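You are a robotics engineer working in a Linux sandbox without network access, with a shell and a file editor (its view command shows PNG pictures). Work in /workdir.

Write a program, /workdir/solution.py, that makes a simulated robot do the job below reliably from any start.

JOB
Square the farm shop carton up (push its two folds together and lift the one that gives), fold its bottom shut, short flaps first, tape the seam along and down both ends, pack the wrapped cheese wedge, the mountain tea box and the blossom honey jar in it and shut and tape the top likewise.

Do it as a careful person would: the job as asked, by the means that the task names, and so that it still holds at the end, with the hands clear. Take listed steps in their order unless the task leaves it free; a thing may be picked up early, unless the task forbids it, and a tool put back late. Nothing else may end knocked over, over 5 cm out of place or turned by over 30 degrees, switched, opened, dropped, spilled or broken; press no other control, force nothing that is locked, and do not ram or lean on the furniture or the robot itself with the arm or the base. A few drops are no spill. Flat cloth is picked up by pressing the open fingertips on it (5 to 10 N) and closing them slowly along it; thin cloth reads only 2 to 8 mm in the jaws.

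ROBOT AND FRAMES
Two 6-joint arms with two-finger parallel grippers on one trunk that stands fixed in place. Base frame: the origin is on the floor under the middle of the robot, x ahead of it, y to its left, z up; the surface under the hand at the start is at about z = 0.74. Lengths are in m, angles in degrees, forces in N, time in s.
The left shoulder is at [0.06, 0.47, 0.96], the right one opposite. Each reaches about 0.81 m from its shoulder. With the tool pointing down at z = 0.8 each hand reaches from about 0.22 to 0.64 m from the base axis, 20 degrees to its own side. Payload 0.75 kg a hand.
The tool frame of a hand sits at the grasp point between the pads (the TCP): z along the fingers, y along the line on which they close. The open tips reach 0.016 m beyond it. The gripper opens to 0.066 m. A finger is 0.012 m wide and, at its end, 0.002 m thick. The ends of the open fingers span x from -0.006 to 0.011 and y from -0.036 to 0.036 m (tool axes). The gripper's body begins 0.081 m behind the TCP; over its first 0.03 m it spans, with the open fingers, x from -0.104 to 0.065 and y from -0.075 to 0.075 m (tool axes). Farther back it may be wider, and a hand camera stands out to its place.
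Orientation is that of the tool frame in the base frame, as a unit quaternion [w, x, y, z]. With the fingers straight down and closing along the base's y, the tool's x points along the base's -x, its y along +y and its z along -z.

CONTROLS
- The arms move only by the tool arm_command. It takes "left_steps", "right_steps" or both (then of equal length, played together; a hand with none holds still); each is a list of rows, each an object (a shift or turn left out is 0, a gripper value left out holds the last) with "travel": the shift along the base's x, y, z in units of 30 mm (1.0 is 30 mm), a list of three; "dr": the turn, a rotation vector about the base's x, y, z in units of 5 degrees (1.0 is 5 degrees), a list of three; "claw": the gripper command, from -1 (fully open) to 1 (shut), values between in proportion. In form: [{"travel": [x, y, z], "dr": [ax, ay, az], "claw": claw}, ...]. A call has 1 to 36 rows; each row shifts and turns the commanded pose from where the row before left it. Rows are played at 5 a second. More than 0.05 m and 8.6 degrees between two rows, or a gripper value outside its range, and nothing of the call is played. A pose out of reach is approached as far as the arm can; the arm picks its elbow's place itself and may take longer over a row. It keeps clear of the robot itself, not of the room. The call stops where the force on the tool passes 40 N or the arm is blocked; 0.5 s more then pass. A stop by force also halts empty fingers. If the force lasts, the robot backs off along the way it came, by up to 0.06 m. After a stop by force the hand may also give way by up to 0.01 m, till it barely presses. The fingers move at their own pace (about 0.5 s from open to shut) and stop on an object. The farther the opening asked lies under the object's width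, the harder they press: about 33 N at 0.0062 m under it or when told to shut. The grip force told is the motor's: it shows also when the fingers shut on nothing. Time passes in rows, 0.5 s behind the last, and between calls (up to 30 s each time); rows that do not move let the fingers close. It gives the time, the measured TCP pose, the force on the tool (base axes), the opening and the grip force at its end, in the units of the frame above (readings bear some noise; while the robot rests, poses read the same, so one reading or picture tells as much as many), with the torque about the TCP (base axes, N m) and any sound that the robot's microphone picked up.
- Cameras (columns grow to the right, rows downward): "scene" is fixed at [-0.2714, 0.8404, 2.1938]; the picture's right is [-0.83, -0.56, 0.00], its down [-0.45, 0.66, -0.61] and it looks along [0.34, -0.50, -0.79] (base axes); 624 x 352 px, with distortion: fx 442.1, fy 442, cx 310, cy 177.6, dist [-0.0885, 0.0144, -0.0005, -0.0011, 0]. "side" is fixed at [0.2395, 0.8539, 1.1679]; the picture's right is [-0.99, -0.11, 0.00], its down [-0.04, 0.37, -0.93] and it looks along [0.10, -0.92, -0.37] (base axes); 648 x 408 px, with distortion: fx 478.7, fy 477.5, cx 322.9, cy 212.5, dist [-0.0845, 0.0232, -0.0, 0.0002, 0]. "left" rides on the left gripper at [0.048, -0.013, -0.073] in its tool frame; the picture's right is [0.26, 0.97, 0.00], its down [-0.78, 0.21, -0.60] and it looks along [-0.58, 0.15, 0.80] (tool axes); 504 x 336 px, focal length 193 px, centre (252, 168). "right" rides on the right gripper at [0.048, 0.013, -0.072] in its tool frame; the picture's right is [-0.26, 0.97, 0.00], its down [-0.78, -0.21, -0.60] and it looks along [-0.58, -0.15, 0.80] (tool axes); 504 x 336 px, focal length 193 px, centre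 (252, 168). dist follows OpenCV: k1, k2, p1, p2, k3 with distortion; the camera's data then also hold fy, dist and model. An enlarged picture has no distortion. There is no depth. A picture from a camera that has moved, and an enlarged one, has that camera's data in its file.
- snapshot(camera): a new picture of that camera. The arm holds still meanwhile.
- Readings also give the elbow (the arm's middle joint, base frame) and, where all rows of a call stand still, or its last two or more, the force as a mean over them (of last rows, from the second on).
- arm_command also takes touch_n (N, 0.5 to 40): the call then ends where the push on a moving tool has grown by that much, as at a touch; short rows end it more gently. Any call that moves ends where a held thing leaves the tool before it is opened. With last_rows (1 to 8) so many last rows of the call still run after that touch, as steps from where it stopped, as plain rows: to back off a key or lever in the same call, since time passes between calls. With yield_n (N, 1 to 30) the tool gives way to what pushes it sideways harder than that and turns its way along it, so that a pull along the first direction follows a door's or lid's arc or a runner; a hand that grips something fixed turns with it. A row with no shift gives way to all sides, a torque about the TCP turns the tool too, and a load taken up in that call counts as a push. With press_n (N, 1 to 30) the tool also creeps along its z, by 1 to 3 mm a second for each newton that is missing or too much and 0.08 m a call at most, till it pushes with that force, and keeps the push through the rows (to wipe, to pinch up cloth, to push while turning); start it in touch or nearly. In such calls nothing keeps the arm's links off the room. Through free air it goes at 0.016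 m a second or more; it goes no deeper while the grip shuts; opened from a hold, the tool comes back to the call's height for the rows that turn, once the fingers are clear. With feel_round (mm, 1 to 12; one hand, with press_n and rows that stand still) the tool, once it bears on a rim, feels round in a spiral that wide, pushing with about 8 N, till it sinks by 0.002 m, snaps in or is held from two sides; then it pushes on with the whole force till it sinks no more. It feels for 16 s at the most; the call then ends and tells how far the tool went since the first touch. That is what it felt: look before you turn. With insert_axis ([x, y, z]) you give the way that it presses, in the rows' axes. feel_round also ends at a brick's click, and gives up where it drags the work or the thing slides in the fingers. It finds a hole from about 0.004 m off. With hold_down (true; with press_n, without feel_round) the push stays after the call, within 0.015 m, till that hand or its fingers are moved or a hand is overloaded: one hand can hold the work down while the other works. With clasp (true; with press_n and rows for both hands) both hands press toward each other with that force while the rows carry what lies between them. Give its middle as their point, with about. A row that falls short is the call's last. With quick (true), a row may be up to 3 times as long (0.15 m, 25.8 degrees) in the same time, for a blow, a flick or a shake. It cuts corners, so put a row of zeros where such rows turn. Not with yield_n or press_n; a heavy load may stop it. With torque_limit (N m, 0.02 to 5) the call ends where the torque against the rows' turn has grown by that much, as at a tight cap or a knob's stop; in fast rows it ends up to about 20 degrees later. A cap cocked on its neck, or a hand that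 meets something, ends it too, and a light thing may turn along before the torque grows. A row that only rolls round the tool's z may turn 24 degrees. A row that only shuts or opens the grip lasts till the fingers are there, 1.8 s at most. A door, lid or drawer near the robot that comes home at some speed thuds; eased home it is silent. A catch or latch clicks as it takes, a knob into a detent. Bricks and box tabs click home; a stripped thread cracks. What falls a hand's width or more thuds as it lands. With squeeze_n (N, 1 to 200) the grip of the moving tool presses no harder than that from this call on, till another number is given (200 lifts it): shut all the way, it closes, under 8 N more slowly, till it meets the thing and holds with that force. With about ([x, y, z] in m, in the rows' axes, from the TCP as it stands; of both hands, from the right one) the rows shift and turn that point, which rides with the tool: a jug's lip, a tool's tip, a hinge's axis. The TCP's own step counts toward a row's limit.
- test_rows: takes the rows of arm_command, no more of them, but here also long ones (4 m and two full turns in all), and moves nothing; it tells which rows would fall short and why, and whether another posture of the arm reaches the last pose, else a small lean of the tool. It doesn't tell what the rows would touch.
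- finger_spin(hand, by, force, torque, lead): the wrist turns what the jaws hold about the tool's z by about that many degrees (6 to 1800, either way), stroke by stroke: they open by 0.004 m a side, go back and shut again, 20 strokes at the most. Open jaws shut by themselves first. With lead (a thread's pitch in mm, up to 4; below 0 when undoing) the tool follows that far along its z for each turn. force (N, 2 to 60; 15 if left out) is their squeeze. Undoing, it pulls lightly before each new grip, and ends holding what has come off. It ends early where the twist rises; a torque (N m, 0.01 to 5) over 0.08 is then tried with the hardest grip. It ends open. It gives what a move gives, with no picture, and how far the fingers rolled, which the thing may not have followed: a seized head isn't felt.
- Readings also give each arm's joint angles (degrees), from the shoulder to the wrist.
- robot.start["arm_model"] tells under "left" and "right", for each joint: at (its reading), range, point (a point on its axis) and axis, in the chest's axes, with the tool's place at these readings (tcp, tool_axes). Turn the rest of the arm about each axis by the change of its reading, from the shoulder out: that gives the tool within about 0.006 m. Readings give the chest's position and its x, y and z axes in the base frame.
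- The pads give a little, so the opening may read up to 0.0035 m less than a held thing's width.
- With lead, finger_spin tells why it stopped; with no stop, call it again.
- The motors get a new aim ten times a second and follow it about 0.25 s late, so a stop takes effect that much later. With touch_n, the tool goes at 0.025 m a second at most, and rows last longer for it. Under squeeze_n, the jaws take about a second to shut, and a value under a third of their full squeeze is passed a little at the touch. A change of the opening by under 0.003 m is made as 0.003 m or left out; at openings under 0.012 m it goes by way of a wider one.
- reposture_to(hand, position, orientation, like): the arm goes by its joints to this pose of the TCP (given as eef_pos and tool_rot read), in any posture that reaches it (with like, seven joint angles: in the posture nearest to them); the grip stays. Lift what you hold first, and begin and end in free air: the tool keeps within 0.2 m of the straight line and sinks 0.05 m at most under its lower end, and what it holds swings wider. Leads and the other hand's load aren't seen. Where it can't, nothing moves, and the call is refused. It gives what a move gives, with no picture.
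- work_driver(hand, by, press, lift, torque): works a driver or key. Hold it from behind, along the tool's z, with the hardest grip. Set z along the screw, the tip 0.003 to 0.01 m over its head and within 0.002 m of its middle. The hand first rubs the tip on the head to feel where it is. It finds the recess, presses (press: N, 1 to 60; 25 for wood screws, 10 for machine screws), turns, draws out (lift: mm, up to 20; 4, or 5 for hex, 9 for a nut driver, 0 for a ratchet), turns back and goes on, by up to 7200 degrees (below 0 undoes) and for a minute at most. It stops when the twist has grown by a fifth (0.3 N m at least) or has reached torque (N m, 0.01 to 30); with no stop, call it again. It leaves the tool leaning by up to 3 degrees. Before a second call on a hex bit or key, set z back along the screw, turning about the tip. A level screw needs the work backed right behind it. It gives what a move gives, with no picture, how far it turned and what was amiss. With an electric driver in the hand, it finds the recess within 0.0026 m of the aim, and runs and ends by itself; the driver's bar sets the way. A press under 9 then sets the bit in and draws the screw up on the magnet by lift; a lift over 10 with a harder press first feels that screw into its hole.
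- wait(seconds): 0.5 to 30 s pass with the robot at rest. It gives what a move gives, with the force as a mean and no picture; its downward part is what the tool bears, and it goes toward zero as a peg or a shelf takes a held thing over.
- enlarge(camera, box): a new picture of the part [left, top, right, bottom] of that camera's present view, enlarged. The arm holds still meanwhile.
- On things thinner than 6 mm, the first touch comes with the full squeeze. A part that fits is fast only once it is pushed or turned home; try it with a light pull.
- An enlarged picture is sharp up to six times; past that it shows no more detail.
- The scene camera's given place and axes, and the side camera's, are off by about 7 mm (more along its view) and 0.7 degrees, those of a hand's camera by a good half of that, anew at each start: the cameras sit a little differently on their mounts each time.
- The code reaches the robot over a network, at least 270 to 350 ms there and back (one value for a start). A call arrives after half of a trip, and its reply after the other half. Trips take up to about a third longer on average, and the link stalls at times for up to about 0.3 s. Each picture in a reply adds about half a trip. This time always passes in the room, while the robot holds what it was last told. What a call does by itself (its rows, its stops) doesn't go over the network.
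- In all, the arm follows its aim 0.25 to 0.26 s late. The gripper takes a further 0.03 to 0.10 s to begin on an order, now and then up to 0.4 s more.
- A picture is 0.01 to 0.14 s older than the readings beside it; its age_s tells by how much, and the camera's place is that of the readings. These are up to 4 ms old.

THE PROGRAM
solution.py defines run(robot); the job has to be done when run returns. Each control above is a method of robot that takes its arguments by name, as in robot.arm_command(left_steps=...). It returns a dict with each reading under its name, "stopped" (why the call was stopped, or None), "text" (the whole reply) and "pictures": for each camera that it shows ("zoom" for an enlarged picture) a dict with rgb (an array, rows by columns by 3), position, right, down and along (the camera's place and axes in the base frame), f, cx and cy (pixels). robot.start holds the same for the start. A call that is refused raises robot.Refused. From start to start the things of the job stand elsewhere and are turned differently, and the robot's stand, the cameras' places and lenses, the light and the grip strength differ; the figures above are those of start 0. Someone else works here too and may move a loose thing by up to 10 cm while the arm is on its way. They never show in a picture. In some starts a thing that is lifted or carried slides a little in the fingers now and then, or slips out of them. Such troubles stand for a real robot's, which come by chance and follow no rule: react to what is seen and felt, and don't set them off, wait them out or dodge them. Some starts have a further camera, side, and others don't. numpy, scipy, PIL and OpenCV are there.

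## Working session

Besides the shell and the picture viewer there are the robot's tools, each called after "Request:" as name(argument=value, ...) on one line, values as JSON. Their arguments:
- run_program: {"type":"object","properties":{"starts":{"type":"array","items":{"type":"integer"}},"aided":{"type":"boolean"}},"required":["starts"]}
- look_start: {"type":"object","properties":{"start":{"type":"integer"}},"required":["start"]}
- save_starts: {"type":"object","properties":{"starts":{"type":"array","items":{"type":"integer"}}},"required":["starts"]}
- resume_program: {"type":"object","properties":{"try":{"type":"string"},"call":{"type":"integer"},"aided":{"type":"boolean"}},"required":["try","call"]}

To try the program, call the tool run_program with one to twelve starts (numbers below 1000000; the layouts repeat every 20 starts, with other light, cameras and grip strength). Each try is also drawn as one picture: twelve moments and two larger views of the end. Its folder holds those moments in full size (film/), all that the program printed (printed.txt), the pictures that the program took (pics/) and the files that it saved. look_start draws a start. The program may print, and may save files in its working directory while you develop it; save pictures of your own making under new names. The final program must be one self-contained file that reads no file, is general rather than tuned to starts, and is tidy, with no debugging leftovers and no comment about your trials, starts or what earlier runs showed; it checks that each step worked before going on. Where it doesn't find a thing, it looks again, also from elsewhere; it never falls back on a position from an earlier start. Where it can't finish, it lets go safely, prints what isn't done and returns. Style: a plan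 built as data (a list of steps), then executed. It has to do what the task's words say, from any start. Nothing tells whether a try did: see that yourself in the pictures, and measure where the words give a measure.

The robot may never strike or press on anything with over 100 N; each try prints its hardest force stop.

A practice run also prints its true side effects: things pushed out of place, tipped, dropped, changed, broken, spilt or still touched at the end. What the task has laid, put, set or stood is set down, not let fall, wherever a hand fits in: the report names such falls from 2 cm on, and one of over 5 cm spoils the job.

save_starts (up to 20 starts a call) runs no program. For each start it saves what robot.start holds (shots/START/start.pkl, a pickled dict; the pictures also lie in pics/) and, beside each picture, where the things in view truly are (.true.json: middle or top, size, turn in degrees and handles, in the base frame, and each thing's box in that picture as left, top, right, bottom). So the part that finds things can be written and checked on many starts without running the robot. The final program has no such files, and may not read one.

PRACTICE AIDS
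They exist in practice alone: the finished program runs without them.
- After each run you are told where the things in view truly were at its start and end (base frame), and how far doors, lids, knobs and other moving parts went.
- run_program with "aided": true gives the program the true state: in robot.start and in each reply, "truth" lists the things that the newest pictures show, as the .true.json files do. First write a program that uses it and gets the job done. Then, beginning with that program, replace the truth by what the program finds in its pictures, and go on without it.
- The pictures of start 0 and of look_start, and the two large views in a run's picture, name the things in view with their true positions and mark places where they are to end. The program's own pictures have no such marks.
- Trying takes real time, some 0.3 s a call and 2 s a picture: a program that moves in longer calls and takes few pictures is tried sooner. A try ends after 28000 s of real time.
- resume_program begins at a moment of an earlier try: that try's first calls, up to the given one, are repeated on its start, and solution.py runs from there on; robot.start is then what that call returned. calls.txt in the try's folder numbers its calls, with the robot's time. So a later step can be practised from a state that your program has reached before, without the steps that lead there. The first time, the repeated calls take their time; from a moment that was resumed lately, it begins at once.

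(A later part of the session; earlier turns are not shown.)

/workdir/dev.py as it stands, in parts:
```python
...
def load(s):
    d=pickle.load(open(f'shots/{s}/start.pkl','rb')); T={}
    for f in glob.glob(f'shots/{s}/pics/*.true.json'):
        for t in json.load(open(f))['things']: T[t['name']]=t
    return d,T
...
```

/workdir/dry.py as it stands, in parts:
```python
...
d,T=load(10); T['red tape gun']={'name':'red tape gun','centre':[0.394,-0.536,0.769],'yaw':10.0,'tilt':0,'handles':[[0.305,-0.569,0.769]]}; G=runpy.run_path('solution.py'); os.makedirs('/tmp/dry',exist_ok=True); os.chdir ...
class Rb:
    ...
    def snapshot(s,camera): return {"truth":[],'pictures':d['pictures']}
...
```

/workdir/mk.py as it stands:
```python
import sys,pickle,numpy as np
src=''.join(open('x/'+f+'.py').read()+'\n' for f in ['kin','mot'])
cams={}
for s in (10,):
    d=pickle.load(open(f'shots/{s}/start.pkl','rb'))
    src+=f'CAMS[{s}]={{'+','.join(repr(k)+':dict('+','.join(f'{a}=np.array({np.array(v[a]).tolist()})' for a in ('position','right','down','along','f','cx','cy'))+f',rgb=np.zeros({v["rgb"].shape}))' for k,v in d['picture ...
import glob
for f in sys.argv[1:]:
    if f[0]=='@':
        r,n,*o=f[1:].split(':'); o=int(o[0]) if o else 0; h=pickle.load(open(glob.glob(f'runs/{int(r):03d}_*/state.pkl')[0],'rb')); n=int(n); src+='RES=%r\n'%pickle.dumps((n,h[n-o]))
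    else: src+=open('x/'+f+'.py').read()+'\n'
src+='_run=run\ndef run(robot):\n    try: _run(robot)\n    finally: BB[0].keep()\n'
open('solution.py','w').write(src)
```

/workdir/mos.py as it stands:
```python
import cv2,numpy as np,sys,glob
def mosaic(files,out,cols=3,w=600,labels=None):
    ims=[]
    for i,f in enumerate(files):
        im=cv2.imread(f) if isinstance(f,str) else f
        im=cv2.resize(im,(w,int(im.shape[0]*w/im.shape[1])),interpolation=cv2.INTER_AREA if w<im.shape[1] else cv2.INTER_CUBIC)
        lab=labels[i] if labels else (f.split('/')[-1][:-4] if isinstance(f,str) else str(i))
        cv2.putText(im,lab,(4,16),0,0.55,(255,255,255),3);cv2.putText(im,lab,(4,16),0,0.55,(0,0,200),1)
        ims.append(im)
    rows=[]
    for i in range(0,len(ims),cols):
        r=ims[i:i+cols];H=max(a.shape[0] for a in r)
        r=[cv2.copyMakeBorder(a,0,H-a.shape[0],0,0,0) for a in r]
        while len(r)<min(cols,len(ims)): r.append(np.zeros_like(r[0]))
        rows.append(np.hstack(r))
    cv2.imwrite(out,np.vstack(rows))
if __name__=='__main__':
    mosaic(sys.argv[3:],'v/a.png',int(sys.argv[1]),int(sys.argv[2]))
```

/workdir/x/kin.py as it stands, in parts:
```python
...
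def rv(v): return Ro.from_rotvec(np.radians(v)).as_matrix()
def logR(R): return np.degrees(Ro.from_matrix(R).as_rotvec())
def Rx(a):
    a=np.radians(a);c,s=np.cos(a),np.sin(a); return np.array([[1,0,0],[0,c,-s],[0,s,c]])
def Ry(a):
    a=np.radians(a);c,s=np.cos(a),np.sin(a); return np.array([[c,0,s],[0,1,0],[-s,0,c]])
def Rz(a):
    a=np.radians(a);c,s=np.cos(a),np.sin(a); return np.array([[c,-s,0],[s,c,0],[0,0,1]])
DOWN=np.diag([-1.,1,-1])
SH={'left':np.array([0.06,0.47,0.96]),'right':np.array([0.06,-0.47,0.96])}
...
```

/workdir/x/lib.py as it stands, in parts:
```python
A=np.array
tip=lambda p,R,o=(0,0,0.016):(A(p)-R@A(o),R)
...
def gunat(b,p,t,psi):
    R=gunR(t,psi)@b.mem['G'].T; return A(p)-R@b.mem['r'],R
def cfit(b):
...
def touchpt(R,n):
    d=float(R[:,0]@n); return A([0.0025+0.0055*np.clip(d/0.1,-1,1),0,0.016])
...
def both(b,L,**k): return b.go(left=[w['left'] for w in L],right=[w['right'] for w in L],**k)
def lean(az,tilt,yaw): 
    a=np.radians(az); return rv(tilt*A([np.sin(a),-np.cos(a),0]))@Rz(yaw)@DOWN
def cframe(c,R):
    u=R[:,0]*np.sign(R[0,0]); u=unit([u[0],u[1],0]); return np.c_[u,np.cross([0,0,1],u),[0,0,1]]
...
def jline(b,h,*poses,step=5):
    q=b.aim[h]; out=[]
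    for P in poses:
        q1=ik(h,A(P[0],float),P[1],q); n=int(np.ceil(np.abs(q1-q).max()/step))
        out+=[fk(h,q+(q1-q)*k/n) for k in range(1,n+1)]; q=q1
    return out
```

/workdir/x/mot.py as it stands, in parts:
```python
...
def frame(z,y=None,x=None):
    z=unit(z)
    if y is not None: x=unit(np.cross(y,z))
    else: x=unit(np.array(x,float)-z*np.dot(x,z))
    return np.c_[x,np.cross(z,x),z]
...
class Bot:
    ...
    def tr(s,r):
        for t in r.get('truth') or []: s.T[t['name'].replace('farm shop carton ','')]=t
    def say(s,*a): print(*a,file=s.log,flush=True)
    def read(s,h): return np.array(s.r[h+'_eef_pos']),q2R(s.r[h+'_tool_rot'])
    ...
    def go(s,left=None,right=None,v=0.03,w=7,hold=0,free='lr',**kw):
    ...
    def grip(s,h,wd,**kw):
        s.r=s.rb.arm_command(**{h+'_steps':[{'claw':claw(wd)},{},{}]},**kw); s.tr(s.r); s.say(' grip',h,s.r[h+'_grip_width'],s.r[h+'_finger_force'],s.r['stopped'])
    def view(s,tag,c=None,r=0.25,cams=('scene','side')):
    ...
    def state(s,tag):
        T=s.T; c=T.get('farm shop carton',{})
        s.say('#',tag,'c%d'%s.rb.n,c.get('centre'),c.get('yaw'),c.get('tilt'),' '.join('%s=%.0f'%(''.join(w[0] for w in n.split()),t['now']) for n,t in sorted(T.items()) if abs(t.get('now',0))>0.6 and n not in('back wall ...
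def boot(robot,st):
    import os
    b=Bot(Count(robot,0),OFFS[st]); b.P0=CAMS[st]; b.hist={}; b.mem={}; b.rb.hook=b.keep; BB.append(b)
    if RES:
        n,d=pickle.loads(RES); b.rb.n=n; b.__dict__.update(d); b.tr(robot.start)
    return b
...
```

View /workdir/start0/pics/000_scene.png

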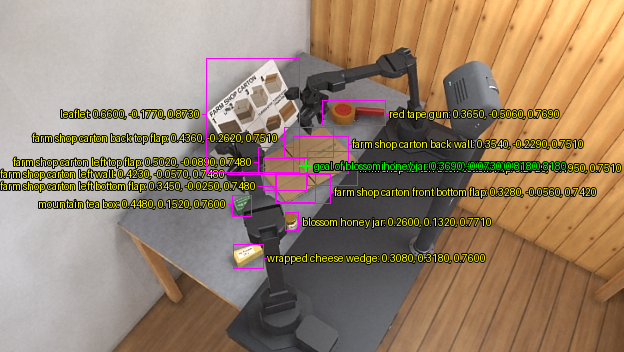

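```bash
cd /workdir
cat > x/e30.py <<'E'
def putgun(b,c,yaw):
    G=Rz(yaw); p=A([*c,0])+G@[-0.045,-0.0175,0]; p[2]=0.7605; R=G@Rz(180)@DOWN
    b.go(right=jline(b,'right',(p+[0.05,0,0.25],R)),w=8,v=0.04,hold=1,free='')
    b.go(right=[(p+[0.04,0,0.15],R),(p+[0,0,0.05],R)],v=0.015,hold=1,free=''); b.load['right']=None
    b.go(right=(p,R),v=0.008,hold=2,free=''); b.grip('right',0.066)
    b.go(right=[(p+[0,0,0.1],R),(p+[0.03,0.05,0.2],Rz(-90)@DOWN)]); b.tr(b.rb.snapshot(camera='right')); b.say(b.T['red tape gun'])
def flipw(c,gam,roll,half,tilt,sg=1):
    F=Rz(gam); out={}
    for h,s in(('left',1),('right',-1)):
        Rt=F@Ry(sg*roll)@frame([0,-s,0],x=[0,0,1])@Ry(tilt)
        n=-s*F[:,1]; out[h]=tip(A(c)-n*half,Rt,touchpt(Rt,n))
    return out
def run(robot):
    b=boot(robot,10); b.mem['dry']=(A([0.369,-0.039,0.8665]),np.c_[[-1,0,0],[0,1,0.],[0,0,-1]],90)
    b.go(left=[([0.25,0.1,1.05],lean(-40,20,0)),([0.36,0.25,1.0],DOWN)])
    putgun(b,[0.394,-0.536],10); c,R,th=cfit(b); F=cframe(c,R); g0=np.degrees(np.arctan2(F[1,0],F[0,0])); c[2]=0.8665
    W=flipw(c+[0,0,0.05],g0,0,0.078+0.05,-20)
    b.go(left=jline(b,'left',W['left']),right=jline(b,'right',(W['right'][0]+[0,0,0.05],W['right'][1])),w=8,v=0.04)
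    both(b,[flipw(c,g0,0,0.078+0.03,-15),flipw(c,g0,0,0.078+0.01,-15)],hold=2); both(b,[flipw(c,g0,0,0.078+0.004,-15)],v=0.005,hold=1); half=0.078-0.009
    both(b,[flipw(c,g0,0,half,-15)],v=0.004,hold=2,free=''); b.view('clasp',c,cams=('scene',)); cfit(b)
    c1=A([0.37,-0.05,0.93])
    both(b,[flipw(c+[0,0,0.03],g0,0,half,-10),flipw(c1,g0,0,half,0)],v=0.015,free=''); cfit(b)
    both(b,[flipw(c1,g0,k,half,0) for k in range(10,91,10)],w=6,free=''); cfit(b); b.view('air',c1,cams=('scene',))
    both(b,[flipw(c1,g0,k,half,0) for k in range(100,181,10)],w=6,free=''); cfit(b)
    c2=A([0.36,-0.06,0.7945])
    both(b,[flipw(c2+[0,0,0.06],-20,180,half,15),flipw(c2+[0,0,0.02],-20,180,half,15)],v=0.015,w=4,free=''); cfit(b)
    both(b,[flipw(c2,-20,180,half,15)],v=0.005,hold=2,free=''); cfit(b)
    both(b,[flipw(c2,-20,180,0.09,15)],v=0.005,free=''); both(b,[flipw(c2+[0,0,0.03],-20,180,0.12,25),flipw(c2+[0,0,0.17],-20,180,0.12,60)],v=0.02)
    cfit(b); b.view('stood',c2,cams=('scene','side'))
E
python3 mk.py lib e30 @40:258; python3 dry.py
```

```text
 c259 l [0.362 0.249 1.003] [-36   3  97  -2  79 -36]
 c261 r [ 0.405 -0.563  1.015] [-14   0  99  -4  82 153]
 c262 r [ 0.351 -0.562  0.81 ] [-16  11 130  -4  41 151]
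 c263 r [ 0.35  -0.561  0.759] [-16  20 131  -4  31 151]
 c265 r [ 0.385 -0.511  0.969] [ -6  -4 112  -5  72  81]
 c271 l [0.368 0.109 0.912] [ -29   22  120 -103   56  -41]
 c271 r [ 0.367 -0.184  0.958] [ 19  11 125  84  66  46]
 c272 l [0.371 0.063 0.866] [ -34   35  114 -115   60  -29]
 c272 r [ 0.372 -0.142  0.864] [ 24  32 122 100  69  24]
 c273 l [0.37  0.059 0.865] [ -35   35  113 -115   59  -29]
 c273 r [ 0.37  -0.137  0.863] [ 25  32 122 101  68  24]
 c274 l [0.369 0.047 0.864] [ -36   36  111 -116   58  -30]
 c274 r [ 0.37  -0.125  0.863] [ 27  32 121 103  67  25]
 c280 l [0.369 0.035 0.933] [ -37   34  111 -124   70  -28]
 c280 r [ 0.368 -0.138  0.934] [ 24  28 124 107  82  24]
 c285 l [0.364 0.037 0.938] [ -37   33  112 -124   71 -119]
 c285 r [ 0.365 -0.138  0.936] [ 25  28 124 107  82 114]
LIMIT left [ -37.311   33.492  111.305 -121.912   69.548 -179.298]
LIMIT right [ 23.664  28.241 123.37  111.083  78.999 176.335]
LIMIT left [ -37.294   33.495  111.268 -121.885   69.539  175.666]
LIMIT right [  23.65    28.242  123.331  111.063   78.991 -178.626]
 c291 l [0.369 0.035 0.943] [ -37   33  111 -125   70  151]
 c291 r [ 0.371 -0.137  0.94 ] [  24   27  123  107   81 -156]
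LIMIT right [  35.963   33.241  139.323  144.58    68.886 -175.547]
LIMIT right [  35.963   36.376  138.42   145.053   70.71  -176.917]
 c296 l [0.391 0.021 0.819] [-33  53  84 -93  70 138]
 c296 r [ 0.331 -0.139  0.817] [  37   37  138  142   74 -180]
LIMIT right [  35.963   37.545  138.049  145.21    71.364 -177.399]
LIMIT right [  35.963   38.709  137.659  145.356   72.001 -177.864]
LIMIT right [  35.963   39.868  137.253  145.492   72.621 -178.312]
LIMIT right [  35.963   41.022  136.829  145.619   73.223 -178.744]
 c301 l [0.391 0.021 0.799] [-33  56  83 -94  70 139]
 c301 r [ 0.331 -0.139  0.796] [ 37  42 137 142  77 179]
LIMIT right [  35.423   40.997  137.502  145.184   73.765 -179.112]
LIMIT right [  34.868   40.98   138.166  144.733   74.302 -179.49 ]
LIMIT right [  34.298   40.973  138.823  144.266   74.834 -179.876]
LIMIT right [ 33.711  40.974 139.471 143.781  75.359 179.728]
LIMIT right [ 33.108  40.985 140.111 143.278  75.878 179.321]
 c306 l [0.396 0.042 0.804] [-31  55  86 -92  72 140]
 c306 r [ 0.319 -0.163  0.794] [ 34  42 141 139  79 177]
LIMIT right [  32.137   35.561  142.934  141.819   70.481 -179.02 ]
LIMIT right [  31.224   29.916  145.314  139.905   64.648 -176.696]
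 c307 l [0.402 0.063 0.99 ] [-39  26  71 -32  71  78]
 c307 r [ 0.315 -0.182  0.985] [ 42 -10 121  17  43 -43]
```

```bash
cd /workdir; python3 - <<'E'
s=open('x/e30.py').read()
s=s.replace("tilt,sg=1)","tilt,sg=-1)").replace("Rt=F@Ry(sg*roll)@","Rt=F@Ry(sg*(roll-(15 if h=='right' else 0)))@").replace("[flipw(c2+[0,0,0.03],-20,180,0.12,25),flipw(c2+[0,0,0.17],-20,180,0.12,60)]","[flipw(c2+[0,0,0.03],-20,180,0.12,20),flipw(c2+[0,0,0.12],-20,150,0.13,10)]")
open('x/e30.py','w').write(s)
E
python3 mk.py lib e30 @40:258; python3 dry.py
```

```text
 c259 l [0.362 0.249 1.003] [-36   3  97  -2  79 -36]
 c261 r [ 0.405 -0.563  1.015] [-14   0  99  -4  82 153]
 c262 r [ 0.351 -0.562  0.81 ] [-16  11 130  -4  41 151]
 c263 r [ 0.35  -0.561  0.759] [-16  20 131  -4  31 151]
 c265 r [ 0.385 -0.511  0.969] [ -6  -4 112  -5  72  81]
 c271 l [0.368 0.109 0.912] [ -29   22  120 -103   56  -41]
 c271 r [ 0.366 -0.184  0.959] [ 18  14 121  80  71  62]
 c272 l [0.371 0.063 0.866] [ -34   35  114 -115   60  -29]
 c272 r [ 0.371 -0.143  0.864] [ 23  33 119  96  71  41]
 c273 l [0.37  0.059 0.865] [ -35   35  113 -115   59  -29]
 c273 r [ 0.369 -0.137  0.863] [ 24  33 119  96  70  41]
 c274 l [0.369 0.047 0.864] [ -36   36  111 -116   58  -30]
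 c274 r [ 0.369 -0.125  0.863] [ 26  33 118  98  69  42]
 c280 l [0.369 0.035 0.933] [ -37   34  111 -124   70  -28]
 c280 r [ 0.367 -0.138  0.934] [ 24  28 124 107  82  39]
 c285 l [0.372 0.035 0.938] [ -37   33  111 -124   70   62]
 c285 r [ 0.374 -0.137  0.939] [ 24  28 123 107  81 -51]
 c291 l [0.367 0.036 0.94 ] [ -37   33  112 -125   70  152]
 c291 r [ 0.369 -0.137  0.939] [  24   27  124  107   81 -141]
 c296 l [0.391 0.021 0.819] [-33  53  84 -93  70 138]
 c296 r [ 0.331 -0.139  0.816] [  35   37  137  135   74 -163]
 c301 l [0.391 0.021 0.799] [-33  56  83 -94  70 139]
 c301 r [ 0.331 -0.139  0.796] [  35   42  135  135   76 -165]
 c306 l [0.396 0.042 0.804] [-31  55  86 -92  72 140]
 c306 r [ 0.32  -0.163  0.795] [  31   42  139  133   79 -167]
 c307 l [0.412 0.079 0.927] [-25  42  86 -87  84 100]
 c307 r [ 0.306 -0.2    0.918] [  22   16  149  118   78 -125]
```

Request:
resume_program(try="040_start10", call=258, aided=true)

```text
start 10: the program ran to its end; ended at 590 s after 31 calls; force stops 0; side effects: none; picture: runs/042_start10/film.png
truly, at the start (base frame, m): farm shop carton middle [0.375, -0.125, 0.742], turned -90.0 degrees; wrapped cheese wedge middle [0.377, 0.276, 0.76], turned -153.0 degrees; farm shop carton inside top [0.33, -0.125, 0.818], turned -90.0 degrees; mountain tea box middle [0.527, 0.107, 0.76], turned -171.0 degrees; blossom honey jar middle [0.384, 0.109, 0.771], turned -175.0 degrees; farm shop carton left bottom flap middle [0.29, -0.09, 0.748], turned to 0.0 degrees (shut 90.0, open 0.0); farm shop carton left wall middle [0.375, -0.09, 0.748], turned to 2.0 degrees (shut 90.0, open 0.0); farm shop carton front bottom flap middle [0.286, -0.125, 0.742], turned to 0.0 degrees (shut 90.0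, open 0.0); farm shop carton left top flap middle [0.46, -0.09, 0.748], turned to 0.0 degrees (shut 90.0, open 0.0); farm shop carton front top flap middle [0.464, -0.125, 0.742], turned to 0.0 degrees (shut 90.0, open 0.0); farm shop carton back bottom flap middle [0.286, -0.275, 0.751], turned to 0.0 degrees (shut 90.0, open 0.0); farm shop carton back wall middle [0.375, -0.275, 0.751], turned to 178.0 degrees (shut 90.0, open 0.0); farm shop carton right bottom flap middle [0.29, -0.31, 0.744], turned to -0.0 degrees (shut 90.0, open 0.0); farm shop carton right wall middle [0.375, -0.31, 0.744], turned to 2.0 degrees (shut 90.0, open 0.0); farm shop carton back top flap middle [0.464, -0.275, 0.751], turned to 0.0 degrees (shut 90.0, open 0.0); farm shop carton right top flap middle [0.46, -0.31, 0.744], turned to -0.0 degrees (shut 90.0, open 0.0)
truly, at the end (base frame, m): farm shop carton middle [0.33, -0.134, 0.792], turned 158.0 degrees; wrapped cheese wedge middle [0.441, 0.368, 0.76], turned 180.0 degrees; mountain tea box middle [0.58, 0.296, 0.76], turned -171.0 degrees; blossom honey jar middle [0.3, 0.38, 0.771], turned -145.0 degrees; farm shop carton back top flap middle [0.393, 0.005, 0.881], turned to 0.8 degrees (shut 90.0, open 0.0); farm shop carton front top flap middle [0.33, -0.134, 0.881], turned to 0.3 degrees (shut 90.0, open 0.0); farm shop carton back wall middle [0.394, 0.006, 0.792], turned to 87.9 degrees (shut 90.0, open 0.0); farm shop carton right top flap middle [0.258, -0.022, 0.877], turned to -0.0 degrees (shut 90.0, open 0.0); farm shop carton left top flap middle [0.466, -0.106, 0.877], turned to 0.0 degrees (shut 90.0, open 0.0); farm shop carton back bottom flap middle [0.379, -0.03, 0.742], turned to 90.3 degrees (shut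 90.0, open 0.0); farm shop carton front bottom flap middle [0.345, -0.099, 0.742], turned to 90.2 degrees (shut 90.0, open 0.0); farm shop carton right wall middle [0.259, -0.022, 0.792], turned to 92.1 degrees (shut 90.0, open 0.0); farm shop carton left wall middle [0.466, -0.106, 0.792], turned to 92.1 degrees (shut 90.0, open 0.0); farm shop carton right bottom flap middle [0.293, -0.038, 0.746], turned to 90.1 degrees (shut 90.0, open 0.0); farm shop carton left bottom flap middle [0.431, -0.091, 0.746], turned to 90.0 degrees (shut 90.0, open 0.0); red tape gun middle [0.395, -0.547, 0.769], turned 13.0 degrees
truly, parts that move: farm shop carton left bottom flap turns from 90 (shut) to 0 (open) degrees: 0 at the start, 0 to 91.4 on the way, 90 at the end; farm shop carton left wall turns from 90 (shut) to 0 (open) degrees: 2 at the start, 2 to 92.1 on the way, 92.1 at the end; farm shop carton front bottom flap turns from 90 (shut) to 0 (open) degrees: 0 at the start, 0 to 90.3 on the way, 90.2 at the end; farm shop carton left top flap turns from 90 (shut) to 0 (open) degrees: 0 at the start, 0 to 0 on the way, 0 at the end; farm shop carton front top flap turns from 90 (shut) to 0 (open) degrees: 0 at the start, 0 to 4.7 on the way, 0.3 at the end; farm shop carton back bottom flap turns from 90 (shut) to 0 (open) degrees: 0 at the start, 0 to 90.4 on the way, 90.3 at the end; farm shop carton back wall turns from 90 (shut) to 0 (open) degrees: 178 at the start, 87.9 to 178 on the way, 87.9 at the end; farm shop carton right bottom flap turns from 90 (shut) to 0 (open) degrees: -0 at the start, -0 to 92.9 on the way, 90.1 at the end
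```

```bash
cd /workdir; cat runs/042_start10/log.txt | cut -c1-170; python3 mos.py 2 700 runs/042_start10/v0*.png
```

```text
 c259 l [0.359 0.252 0.999] e [-0.7  2.3 -0.7] [-0.1  0.4 -0.1] F [-8.  5. -3.] w 0.066 q [-35   3  98  -2  79 -36]
 c261 r [ 0.403 -0.563  1.021] e [ 0.6 -1.9 10.7] [0.8 1.7 1. ] F [-8.  2. -8.] w 0.0221 q [-14   1  96  -4  86 152]
 c262 r [ 0.35  -0.563  0.824] e [-2.4 -2.1 13.7] [0.9 1.3 0.5] F [ 1. -1.  2.] w 0.0219 q [-17   9 128  -4  46 149]
 c263 r [ 0.348 -0.562  0.773] e [-4.3 -0.7 12.9] [1.1 1.8 0.8] F [ 1. -0.  3.] w 0.0217 q [-17  18 130  -3  36 149]
 grip right 0.066 0.1 None
 c265 r [ 0.382 -0.511  0.975] e [-0.6  0.2 14. ] [-0.8  1.3  1.3] F [ 2. -1. -5.] w 0.066 q [ -6  -3 110  -5  76  80]
{'name': 'red tape gun', 'centre': [0.395, -0.547, 0.769], 'size': [0.307, 0.125, 0.058], 'yaw': 13.0, 'tilt': 0, 'foot_top_z': [0.74, 0.798], 'handles': [[0.308, -0.585,
  CARTON c267 [ 0.368 -0.039  0.866] X [-1.    0.02  0.  ] Z [-0.  0. -1.] th 92.0 bbf=90 btf=1 fbf=90 lbf=91 rbf=93
 c268 l [0.371 0.106 0.913] e [-0.8 -0.8 -1.5] [0.7 0.2 0.1] F [ 2. -1.  4.] w 0.066 q [ -29   22  118 -100   56  -43]
 c268 r [ 0.363 -0.187  0.968] e [-1.5 -2.6  3.7] [-0.3  0.4  0.7] F [-0. -0.  4.] w 0.066 q [ 18  11 122  79  70  64]
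 c269 l [0.367 0.066 0.863] e [-3.3 -0.6 -0.2] [0.1 0.4 0.1] F [-7.  4.  4.] w 0.066 q [ -34   35  114 -113   60  -30]
 c269 r [ 0.367 -0.142  0.87 ] e [2.1 1.7 7.1] [ 0.1 -0.2  0.3] F [-5. -4.  4.] w 0.066 q [ 24  31 121  97  70  41]
 c270 l [0.371 0.061 0.863] e [ 0.2 -0.3 -0. ] [0.1 0.3 0.2] F [-6.  5.  4.] w 0.066 q [ -34   36  112 -113   60  -31]
 c270 r [ 0.366 -0.138  0.866] e [ 0.3 -0.3  2.9] [-0.   0.1  0.1] F [-4. -3.  4.] w 0.066 q [ 25  32 121  98  70  41]
 c271 l [0.38  0.057 0.863] e [10.   8.7  0.2] [ 0.3 -0.   1.2] F [-8. 16.  7.] w 0.066 q [ -34   36  111 -114   58  -32]
 c271 r [ 0.372 -0.135  0.864] e [ 6.4 -9.7  0.6] [ 0.1  0.  -0.9] F [ -5. -14.   7.] w 0.066 q [ 25  33 120  99  69  41]
# clasp c272 [0.377, -0.12, 0.866] -2.0 90 bbf=90 btf=1 fbf=90 lbf=91 rbf=93 rw=92
  CARTON c273 [ 0.377 -0.043  0.866] X [-1.    0.04 -0.  ] Z [-0. -0. -1.] th 92.0 bbf=90 btf=1 fbf=90 lbf=91 rbf=93
 c274 l [0.386 0.045 0.923] e [14.2 10.3 -4. ] [ 0.5 -0.1  1.9] F [-6. 11.  1.] w 0.066 q [ -34   35  110 -122   70  -30]
 c274 r [ 0.374 -0.143  0.924] e [ 6.7 -8.5 -3.4] [-0.6  0.3 -1.6] F [ 6. -3. -8.] w 0.066 q [ 24  29 125 108  80  38]
  CARTON c275 [ 0.381 -0.054  0.931] X [-1.    0.05  0.01] Z [-0.01 -0.   -1.  ] th 92.0 bbf=90 btf=1 fbf=90 lbf=91 rbf=93
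 c276 l [0.391 0.045 0.929] e [16.6 10.1 -1.1] [-0.3  0.4  2.1] F [ 0.  7. -0.] w 0.066 q [ -34   35  109 -122   70   59]
 c276 r [ 0.376 -0.145  0.927] e [ 5.5 -9.8 -2.8] [-0.4  0.1 -1.3] F [-2. -8. -6.] w 0.066 q [ 23  28 124 108  81 -52]
  CARTON c277 [ 0.377 -0.053  0.932] X [-0.04 -0.05 -1.  ] Z [ 0.99 -0.1  -0.04] th 92.1 bbf=90 btf=1 fbf=90 lbf=91 rbf=92
# air c278 [0.37, -0.13, 0.939] 49.0 93 bbf=90 btf=1 fbf=90 lbf=91 rbf=92 rw=92
 c279 l [0.378 0.04  0.929] e [ 6.2  5.2 -3.9] [0.8 0.2 0.4] F [ 7.  1. -8.] w 0.066 q [ -35   34  109 -121   70  149]
 c279 r [ 0.382 -0.149  0.929] e [ 13.4 -13.9  -3.2] [-0.3  0.4 -2.3] F [ 7. -3. -9.] w 0.066 q [  22   28  124  108   80 -141]
  CARTON c280 [ 0.376 -0.058  0.924] X [ 1.   -0.05 -0.05] Z [0.05 0.06 1.  ] th 92.1 bbf=90 btf=1 fbf=90 lbf=91 rbf=90
 c281 l [0.396 0.028 0.814] e [ 6.8  8.1 -2.2] [ 0.3 -0.5  0.1] F [-10.  12.   6.] w 0.066 q [-33  54  84 -91  70 136]
 c281 r [ 0.339 -0.151  0.815] e [  8.1 -10.9  -0.4] [-0.5  0.5 -2. ] F [-2. -9.  5.] w 0.066 q [  33   36  137  134   72 -162]
  CARTON c282 [ 0.363 -0.064  0.805] X [ 0.93 -0.38 -0.04] Z [0.06 0.04 1.  ] th 92.1 bbf=90 btf=1 fbf=90 lbf=90 rbf=90
 c283 l [0.4   0.029 0.8  ] e [10.9  8.8  4.4] [-0.1 -0.2  0.9] F [-7. 10.  8.] w 0.066 q [-32  56  83 -92  70 138]
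 c283 r [ 0.341 -0.15   0.798] e [ 9.5 -9.7  1.8] [ 0.1 -0.8 -1.8] F [-4. -9. 11.] w 0.066 q [  33   41  135  135   75 -165]
  CARTON c284 [ 0.365 -0.063  0.792] X [ 0.93 -0.38 -0.  ] Z [0. 0. 1.] th 92.1 bbf=90 btf=1 fbf=90 lbf=90 rbf=90
 c285 l [0.397 0.04  0.796] e [ 0.7 -0.2  0.5] [ 0.3  0.1 -0.4] F [ 8. -5. -4.] w 0.066 q [-31  56  84 -90  71 138]
 c285 r [ 0.321 -0.162  0.794] e [-2.6 -2.2 -1.3] [-0.5  0.4  0.1] F [ 2.  2. -1.] w 0.066 q [  31   41  139  132   77 -166]
 c286 l [0.413 0.077 0.909] e [ 3.1 -0.9 -5.2] [ 0.1  0.4 -0.3] F [ 0. -1. -7.] w 0.066 q [-26  45  84 -86  84  98]
 c286 r [ 0.308 -0.198  0.915] e [-1.6 -0.8  0.1] [-0.  -0.1  0.4] F [ 4.  2. -6.] w 0.066 q [  22   17  148  117   77 -124]
  CARTON c287 [ 0.362 -0.064  0.792] X [ 0.93 -0.38 -0.  ] Z [0. 0. 1.] th 92.1 bbf=90 btf=1 fbf=90 lbf=90 rbf=90
# stood c289 [0.33, -0.134, 0.792] 158.0 90 bbf=90 btf=1 fbf=90 lbf=90 rbf=90 rw=92
```

View /workdir/v/a.png

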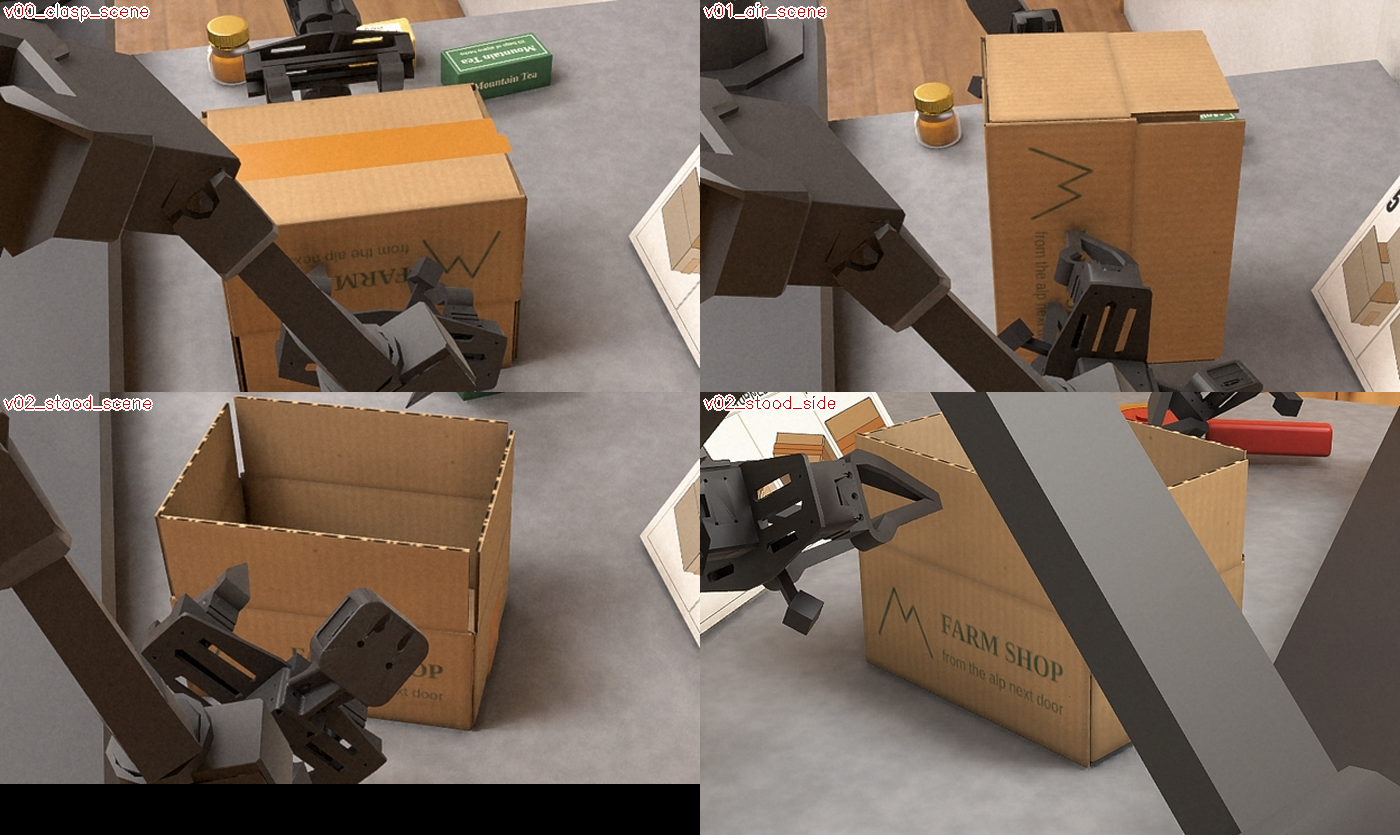

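```bash
cd /workdir
cat > clr.py <<'E'
import sys; sys.path.insert(0,'x')
from kin import *
from scipy.optimize import minimize
def boxpts(x,y,z,n=9):
    g=np.stack(np.meshgrid(np.linspace(*x,n),np.linspace(*y,n),np.linspace(*z,n)),-1).reshape(-1,3)
    e=(np.isclose(g[:,0,None],x).any(1)*1+np.isclose(g[:,1,None],y).any(1)+np.isclose(g[:,2,None],z).any(1)); return g[e>=1]
def hand(w=0.066):
    P=[boxpts((-.02,.02),(-.076,.076),(-.102,-.076)),boxpts((-.034,.034),(-.05,.05),(-.102,-.095),5),boxpts((-.038,.015),(-.021,.021),(-.135,-.1),5),boxpts((-.115,-.06),(-.022,.022),(-.143,-.1))]
    a=np.linspace(0,6.28,16); P+=[np.c_[.032*np.cos(a),.032*np.sin(a),a*0+z] for z in np.linspace(-.135,-.22,12)]
    for z in np.linspace(.016,-.076,12):
        xs=np.interp(-z,[-.016,.053],[-.003,-.028]),np.interp(-z,[-.016,.053],[.008,.028]); yo=w/2+np.interp(-z,[-.016,.04],[.002,.026])
        P.append(np.array([[x,s*yo,z] for x in xs for s in(1,-1)]))
    return np.concatenate(P)
def slab(P,o,u,v,lu,lv):
    n=np.cross(u,v); D=P-o; a=np.abs(D@u)-lu; b=np.abs(D@v-lv/2)-lv/2; c=np.abs(D@n)-.0015
    q=np.c_[a,b,c]; return (np.linalg.norm(np.maximum(q,0),axis=1)+np.minimum(q.max(1),0)).min()
def clear(P,bl=0,bs=0):
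    A=np.array; d=[]
    for s in(1,-1):
        k,m=np.radians(bl),np.radians(bs)
        d+=[slab(P,A([0,s*.0765,.74]),A([1.,0,0]),A([0,0,1.]),.11,.1035),slab(P,A([s*.1115,0,.74]),A([0,1.,0]),A([0,0,1.]),.075,.1)]
        d+=[slab(P,A([0,s*.0765,.8435]),A([1.,0,0]),A([0,s*np.sin(k),np.cos(k)]),.11,.075),slab(P,A([s*.1115,0,.84]),A([0,1.,0]),A([s*np.sin(m),0,np.cos(m)]),.073,.075)]
    return min(d)
H=hand()
def score(x,u,h,bl,bs,L=.12):
    tilt,roll,yaw,v,off=x
    R=Rz(yaw)@Ry(-roll)@Rx(tilt)@Rz(90)@DOWN; p=np.array([u,v,.746+h]); s=1
    I=np.array([[a*L/2+off,b*.026,0] for a in(1,-1) for b in(1,-1)])@(Rz(yaw)@Rz(90)@DOWN).T+p; I[:,2]=.77
    return min(clear(I,bl,bs),*[clear(H@R.T+p+[0,0,dz],bl,bs) for dz in(0,.02,.04,.06,.09)])
if __name__=='__main__':
  from scipy.optimize import differential_evolution as de
  for bl,bs in((0,0),(25,0),(25,25)):
    for u,h,L in((0.055,.036,.12),(0.055,.044,.12),(0,.05,.052)):
        r=de(lambda x:-score([*x[:3],x[3]/1000,x[4]/1000],u,h,bl,bs,L)+1e-5*np.abs(x).sum(),[(-35,35),(0,28),(-20,20),(-30,30),(-15,15)],maxiter=25,popsize=8,seed=1,polish=False)
        print(bl,bs,u,h,r.x.round(0),round(1000*score([*r.x[:3],r.x[3]/1000,r.x[4]/1000],u,h,bl,bs,L),1))
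E
time python3 clr.py; grep -h "grip" runs/00[5-9]*/log.txt runs/01[01]*/log.txt | head -30
```

```text
0 0 0.055 0.036 [-0. 22. -0. 27. -6.] 9.3
0 0 0.055 0.044 [ 0. 20. -1. 28. -3.] 8.9
0 0 0 0.05 [ 0.  3. -0. 28. 12.] 9.4
25 0 0.055 0.036 [19. 26.  1.  6.  6.] 14.3
25 0 0.055 0.044 [15. 27. -1. -4. -4.] 13.2
25 0 0 0.05 [28.  0.  0. 28. 15.] 33.9
25 25 0.055 0.036 [15. 22. -3. -8. -7.] 13.5
25 25 0.055 0.044 [22. 26.  0. 11. 11.] 14.5
25 25 0 0.05 [27.  1. -0. 27. 12.] 33.8
 grip left 0.0459 23.3 None
 grip left 0.066 0.0 None
 grip left 0.0498 22.7 None
 grip left 0.0657 0.1 None
 grip left 0.0505 13.3 None
 grip left 0.0505 12.5 None
 grip left 0.066 0.0 None
 grip left 0.0391 13.6 None
 grip left 0.0391 13.8 None
 grip left 0.066 0.1 None
 grip left 0.0512 13.1 None
 grip left 0.0512 13.0 None
 grip left 0.066 0.0 None
real	0m45.519s
user	0m45.600s
sys	0m0.056s
```

```bash
cd /workdir; python3 - <<'E'
s=open('clr.py').read()
s=s.replace("boxpts((-.115,-.06),(-.022,.022),(-.143,-.1))","boxpts((-.115,-.03),(-.022,.022),(-.143,-.1),12)")
s=s.replace("return min(clear(I,bl,bs),*","return min(0.075-np.abs(I[:,1]).max(),*")
s=s.replace("((0,0),(25,0),(25,25))","((0,0),(15,0),(25,0))").replace("(-35,35),(0,28),(-20,20),(-30,30),(-15,15)","(-35,35),(0,24),(-20,20),(-30,30),(-8,8)").replace("((0.055,.036,.12),(0.055,.044,.12),(0,.05,.052))","((0.052,.034,.12),(0.052,.042,.12),(0,.05,.052))")
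open('clr.py','w').write(s)
E
python3 clr.py; ls runs/00[89]*/ runs/01[01]*/ | head -60
```

```text
0 0 0.052 0.034 [ 0.  6. -0. -4.  0.] 2.2
0 0 0.052 0.042 [ -1.   6.  -0. -13.  -7.] 2.1
0 0 0 0.05 [25.  2.  0. 27. -1.] 9.5
15 0 0.052 0.034 [20. 18. -7. -2. -3.] 11.1
15 0 0.052 0.042 [19. 21. -3. -2. -2.] 12.9
15 0 0 0.05 [27.  3. 10. 28.  7.] 23.1
25 0 0.052 0.034 [18. 22. -3.  1.  2.] 13.1
25 0 0.052 0.042 [16. 23.  0.  0.  0.] 14.5
25 0 0 0.05 [25.  0.  0. 22.  7.] 33.0
runs/008_start10/:
calls.txt
film
film.png
lag.pkl
log.txt
pics
printed.txt
solution.py

runs/008_start2/:
calls.txt
film
film.png
lag.pkl
log.txt
pics
printed.txt
solution.py

runs/009_start1/:
calls.txt
film
film.png
lag.pkl
log.txt
pics
printed.txt
solution.py

runs/010_start10/:
calls.txt
film
film.png
log.txt
pics
printed.txt
solution.py
v00_push_left.png
v00_push_right.png
v01_a5_side.png
v02_a10_side.png
v03_a20_left.png
v03_a20_right.png
v03_a20_scene.png
v04_a35_side.png
v05_a50_left.png
v05_a50_right.png
v05_a50_scene.png
v06_a70_side.png
v07_a90_left.png
v07_a90_right.png
v07_a90_scene.png
v08_a100_side.png
v09_rel_scene.png
v09_rel_side.png

runs/011_start10/:
calls.txt
film
```

```bash
cd /workdir; cat > reach.py <<'E'
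import sys,pickle,numpy as np
exec(open('x/kin.py').read()); exec(open('x/mot.py').read()); exec(open('x/lib.py').read())
h=pickle.load(open('runs/041_start10/state.pkl','rb')); m=h[max(h)]['mem']; print(logR(m['G']),m['r'],logR(m['G0']))
class B: mem=m
def wd(h,p,R): return np.linalg.norm(p-R[:,2]*HAND-SH[h])
for gam in (0,10,20,30):
  for c in ((.37,-.045),(.35,-.02),(.35,0.0),(.35,0.02),(.33,0)):
    F=Rz(-gam); t=-F[:,0]; o=A([*c,0]); out=[]
    for u,z,psi,d in ((.125,.80,78,10),(.125,.93,76,0),(.125,.88,78,10),(0,.93,55,0),(-.125,.93,25,0),(-.125,.86,10,0),(-.125,.785,10,0),(-.125,.785,55,0)):
        p,R=gunat(B,o+F@[u,0,z],t,psi); R=rv(F@[0,d,0])@R; out.append(wd('right',p,R))
    p,R=gunat(B,o+F@[-.125,0,.785],t,10); w=p-R[:,2]*HAND
    R=F@Rx(-18)@Rz(-90)@DOWN
    print(gam,c,A(out),'near wrist',w.round(2),'pack',A([wd('left',o+[0,0,z],R) for z in(.78,.97)]))
E
python3 reach.py
```

```text
[164.357 -12.314  67.309] [0.159 0.013 0.123] [180.  -0.   0.]
0 (0.37, -0.045) [0.557 0.584 0.587 0.433 0.354 0.334 0.342 0.329] near wrist [-0.08 -0.17  0.88] pack [0.549 0.584]
0 (0.35, -0.02) [0.556 0.585 0.586 0.445 0.381 0.365 0.373 0.352] near wrist [-0.1  -0.14  0.88] pack [0.517 0.555]
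0 (0.35, 0.0) [0.568 0.596 0.598 0.46  0.399 0.383 0.391 0.37 ] near wrist [-0.1  -0.12  0.88] pack [0.501 0.539]
0 (0.35, 0.02) [0.58  0.608 0.61  0.475 0.416 0.402 0.409 0.389] near wrist [-0.1  -0.1   0.88] pack [0.485 0.524]
0 (0.33, 0) [0.553 0.584 0.584 0.455 0.405 0.392 0.399 0.371] near wrist [-0.12 -0.12  0.88] pack [0.49  0.529]
10 (0.37, -0.045) [0.529 0.563 0.561 0.449 0.422 0.413 0.42  0.376] near wrist [-0.09 -0.09  0.88] pack [0.556 0.591]
10 (0.35, -0.02) [0.528 0.563 0.56  0.462 0.451 0.444 0.45  0.4  ] near wrist [-0.11 -0.06  0.88] pack [0.524 0.561]
10 (0.35, 0.0) [0.54  0.575 0.571 0.478 0.468 0.462 0.468 0.419] near wrist [-0.11 -0.04  0.88] pack [0.508 0.546]
10 (0.35, 0.02) [0.552 0.587 0.583 0.494 0.487 0.481 0.487 0.438] near wrist [-0.11 -0.02  0.88] pack [0.492 0.531]
10 (0.33, 0) [0.525 0.563 0.558 0.473 0.475 0.47  0.476 0.42 ] near wrist [-0.13 -0.04  0.88] pack [0.496 0.535]
20 (0.37, -0.045) [0.501 0.543 0.535 0.469 0.491 0.489 0.495 0.427] near wrist [-0.09 -0.01  0.88] pack [0.564 0.599]
20 (0.35, -0.02) [0.5   0.544 0.534 0.485 0.519 0.519 0.525 0.451] near wrist [-0.11  0.02  0.88] pack [0.532 0.569]
20 (0.35, 0.0) [0.512 0.555 0.545 0.501 0.537 0.538 0.544 0.47 ] near wrist [-0.11  0.04  0.88] pack [0.516 0.554]
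20 (0.35, 0.02) [0.525 0.567 0.557 0.517 0.556 0.557 0.562 0.49 ] near wrist [-0.11  0.06  0.88] pack [0.501 0.539]
20 (0.33, 0) [0.498 0.544 0.532 0.497 0.543 0.545 0.55  0.471] near wrist [-0.13  0.04  0.88] pack [0.505 0.543]
30 (0.37, -0.045) [0.474 0.524 0.51  0.495 0.557 0.562 0.567 0.478] near wrist [-0.08  0.07  0.88] pack [0.574 0.608]
30 (0.35, -0.02) [0.474 0.526 0.51  0.511 0.585 0.591 0.596 0.503] near wrist [-0.1   0.1   0.88] pack [0.542 0.577]
30 (0.35, 0.0) [0.486 0.538 0.521 0.528 0.604 0.611 0.615 0.522] near wrist [-0.1   0.12  0.88] pack [0.526 0.563]
30 (0.35, 0.02) [0.499 0.55  0.533 0.545 0.623 0.63  0.634 0.542] near wrist [-0.1   0.14  0.88] pack [0.51  0.548]
30 (0.33, 0) [0.473 0.527 0.509 0.525 0.609 0.616 0.621 0.523] near wrist [-0.12  0.12  0.88] pack [0.514 0.551]
```

```bash
cd /workdir
cat > x/e31.py <<'E'
def flipw(c,gam,roll,half,tilt,sg=-1):
    F=Rz(gam); out={}
    for h,s in(('left',1),('right',-1)):
        Rt=F@Ry(sg*(roll-(15 if h=='right' else 0)))@frame([0,-s,0],x=[0,0,1])@Ry(tilt)
        n=-s*F[:,1]; out[h]=tip(A(c)-n*half,Rt,touchpt(Rt,n))
    return out
def longat(c,F,zh):
    X,Y,Z=F.T; o=A([c[0],c[1],zh])
    def at(beta,r,t,face=1):
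        s,k=np.sin(np.radians(beta)),np.cos(np.radians(beta)); out={}
        for h,sg in(('left',1),('right',-1)):
            R=F@Rx(-sg*t)@Rz(90*sg)@DOWN
            out[h]=tip(o+sg*Y*(0.0765-r*s+face*0.007*k)+Z*(r*k+face*0.002*s),R,(0.0025,0,0.016))
        return out
    return at
def run(robot):
    b=boot(robot,10); b.mem['end']='top'; b.mem['dry']=(A([0.36,-0.015,0.7925]),Rz(-18),90); half=0.069
    c2=A([0.355,-0.012,0.7945])
    both(b,[flipw(A([0.36,-0.06,0.81]),-20,180,half,15),flipw(c2+[0,0,0.015],-17,180,half,15),flipw(c2,-17,180,half,15)],v=0.008,hold=2,free='')
    both(b,[flipw(c2,-17,180,0.09,15)],v=0.005,free=''); both(b,[flipw(c2+[0,0,0.03],-17,180,0.12,20),flipw(c2+[0,0,0.16],-17,160,0.13,10)],v=0.02)
    c,R,th=cfit(b); F=cframe(c,R); at=longat(c,F,0.8435)
    W=at(0,0.11,15); b.go(left=jline(b,'left',W['left']),right=jline(b,'right',W['right']),w=8,v=0.04)
    both(b,[at(10,0.10,15,-1),at(15,0.06,15,-1)],hold=2)
    for L in ([-10],[-30],[-50,-65],[-75]):
        both(b,[at(k,0.055,15,-1) for k in L],v=0.006,hold=1,free=''); cfit(b)
    b.view('out',c+[0,0,0.04],cams=('scene',))
    both(b,[at(k,0.055,15,-1) for k in (-50,-30,-5)],v=0.01,free=''); both(b,[at(-5,0.12,15,-1)]); cfit(b); b.view('splay',c+[0,0,0.04],cams=('scene','side'))
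    b.go(left=[([0.38,0.25,1.0],lean(0,10,30)),([0.41,0.368,0.9],lean(0,18,0))],right=([0.3,-0.3,1.03],DOWN),hold=2); b.view('goods',None,cams=('left',))
E
python3 mk.py lib e31 @42:284; python3 dry.py
```

```text
 c285 l [0.384 0.068 0.801] [-29  51  95 -95  71 146]
 c285 r [ 0.332 -0.09   0.799] [  41   42  128  137   71 -160]
 c286 l [0.387 0.09  0.803] [-26  50  97 -92  72 147]
 c286 r [ 0.325 -0.114  0.803] [  38   41  132  135   73 -162]
 c287 l [0.401 0.128 0.968] [-21  31  98 -86  84 110]
 c287 r [ 0.311 -0.153  0.96 ] [  31    8  143  120   66 -123]
 c293 l [0.388 0.068 0.976] [ -45   26   70  -16   74 -115]
 c293 r [ 0.335 -0.096  0.97 ] [ 52  12  93   2  61 155]
 c294 l [0.376 0.044 0.905] [ -48   34   71  -16   68 -116]
 c294 r [ 0.339 -0.074  0.911] [ 54  20  92   2  55 155]
 c295 l [0.387 0.068 0.917] [ -45   30   76  -17   67 -113]
 c295 r [ 0.335 -0.098  0.919] [ 52  15  99   3  53 154]
 c300 l [0.393 0.085 0.911] [ -43   29   79  -17   65 -111]
 c300 r [ 0.329 -0.116  0.913] [ 51  13 104   3  51 152]
 c305 l [0.401 0.11  0.884] [ -41   29   84  -18   61 -106]
 c305 r [ 0.321 -0.14   0.889] [ 50  11 111   5  45 150]
 c310 l [0.402 0.115 0.869] [ -40   30   85  -18   60 -105]
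 c310 r [ 0.319 -0.144  0.875] [ 50  12 113   5  43 149]
 c316 l [0.386 0.06  0.912] [ -46   31   74  -16   68 -114]
 c316 r [ 0.336 -0.09   0.916] [ 53  17  96   2  54 155]
 c317 l [0.389 0.069 0.987] [ -45   27   67  -15   78 -116]
 c317 r [ 0.335 -0.097  0.99 ] [ 52  11  91   2  65 156]
 c324 l [0.409 0.369 0.888] [-20   1 126  10  36 -29]
 c324 r [ 0.298 -0.304  1.026] [ 37 -13 111  -5  83  34]
```

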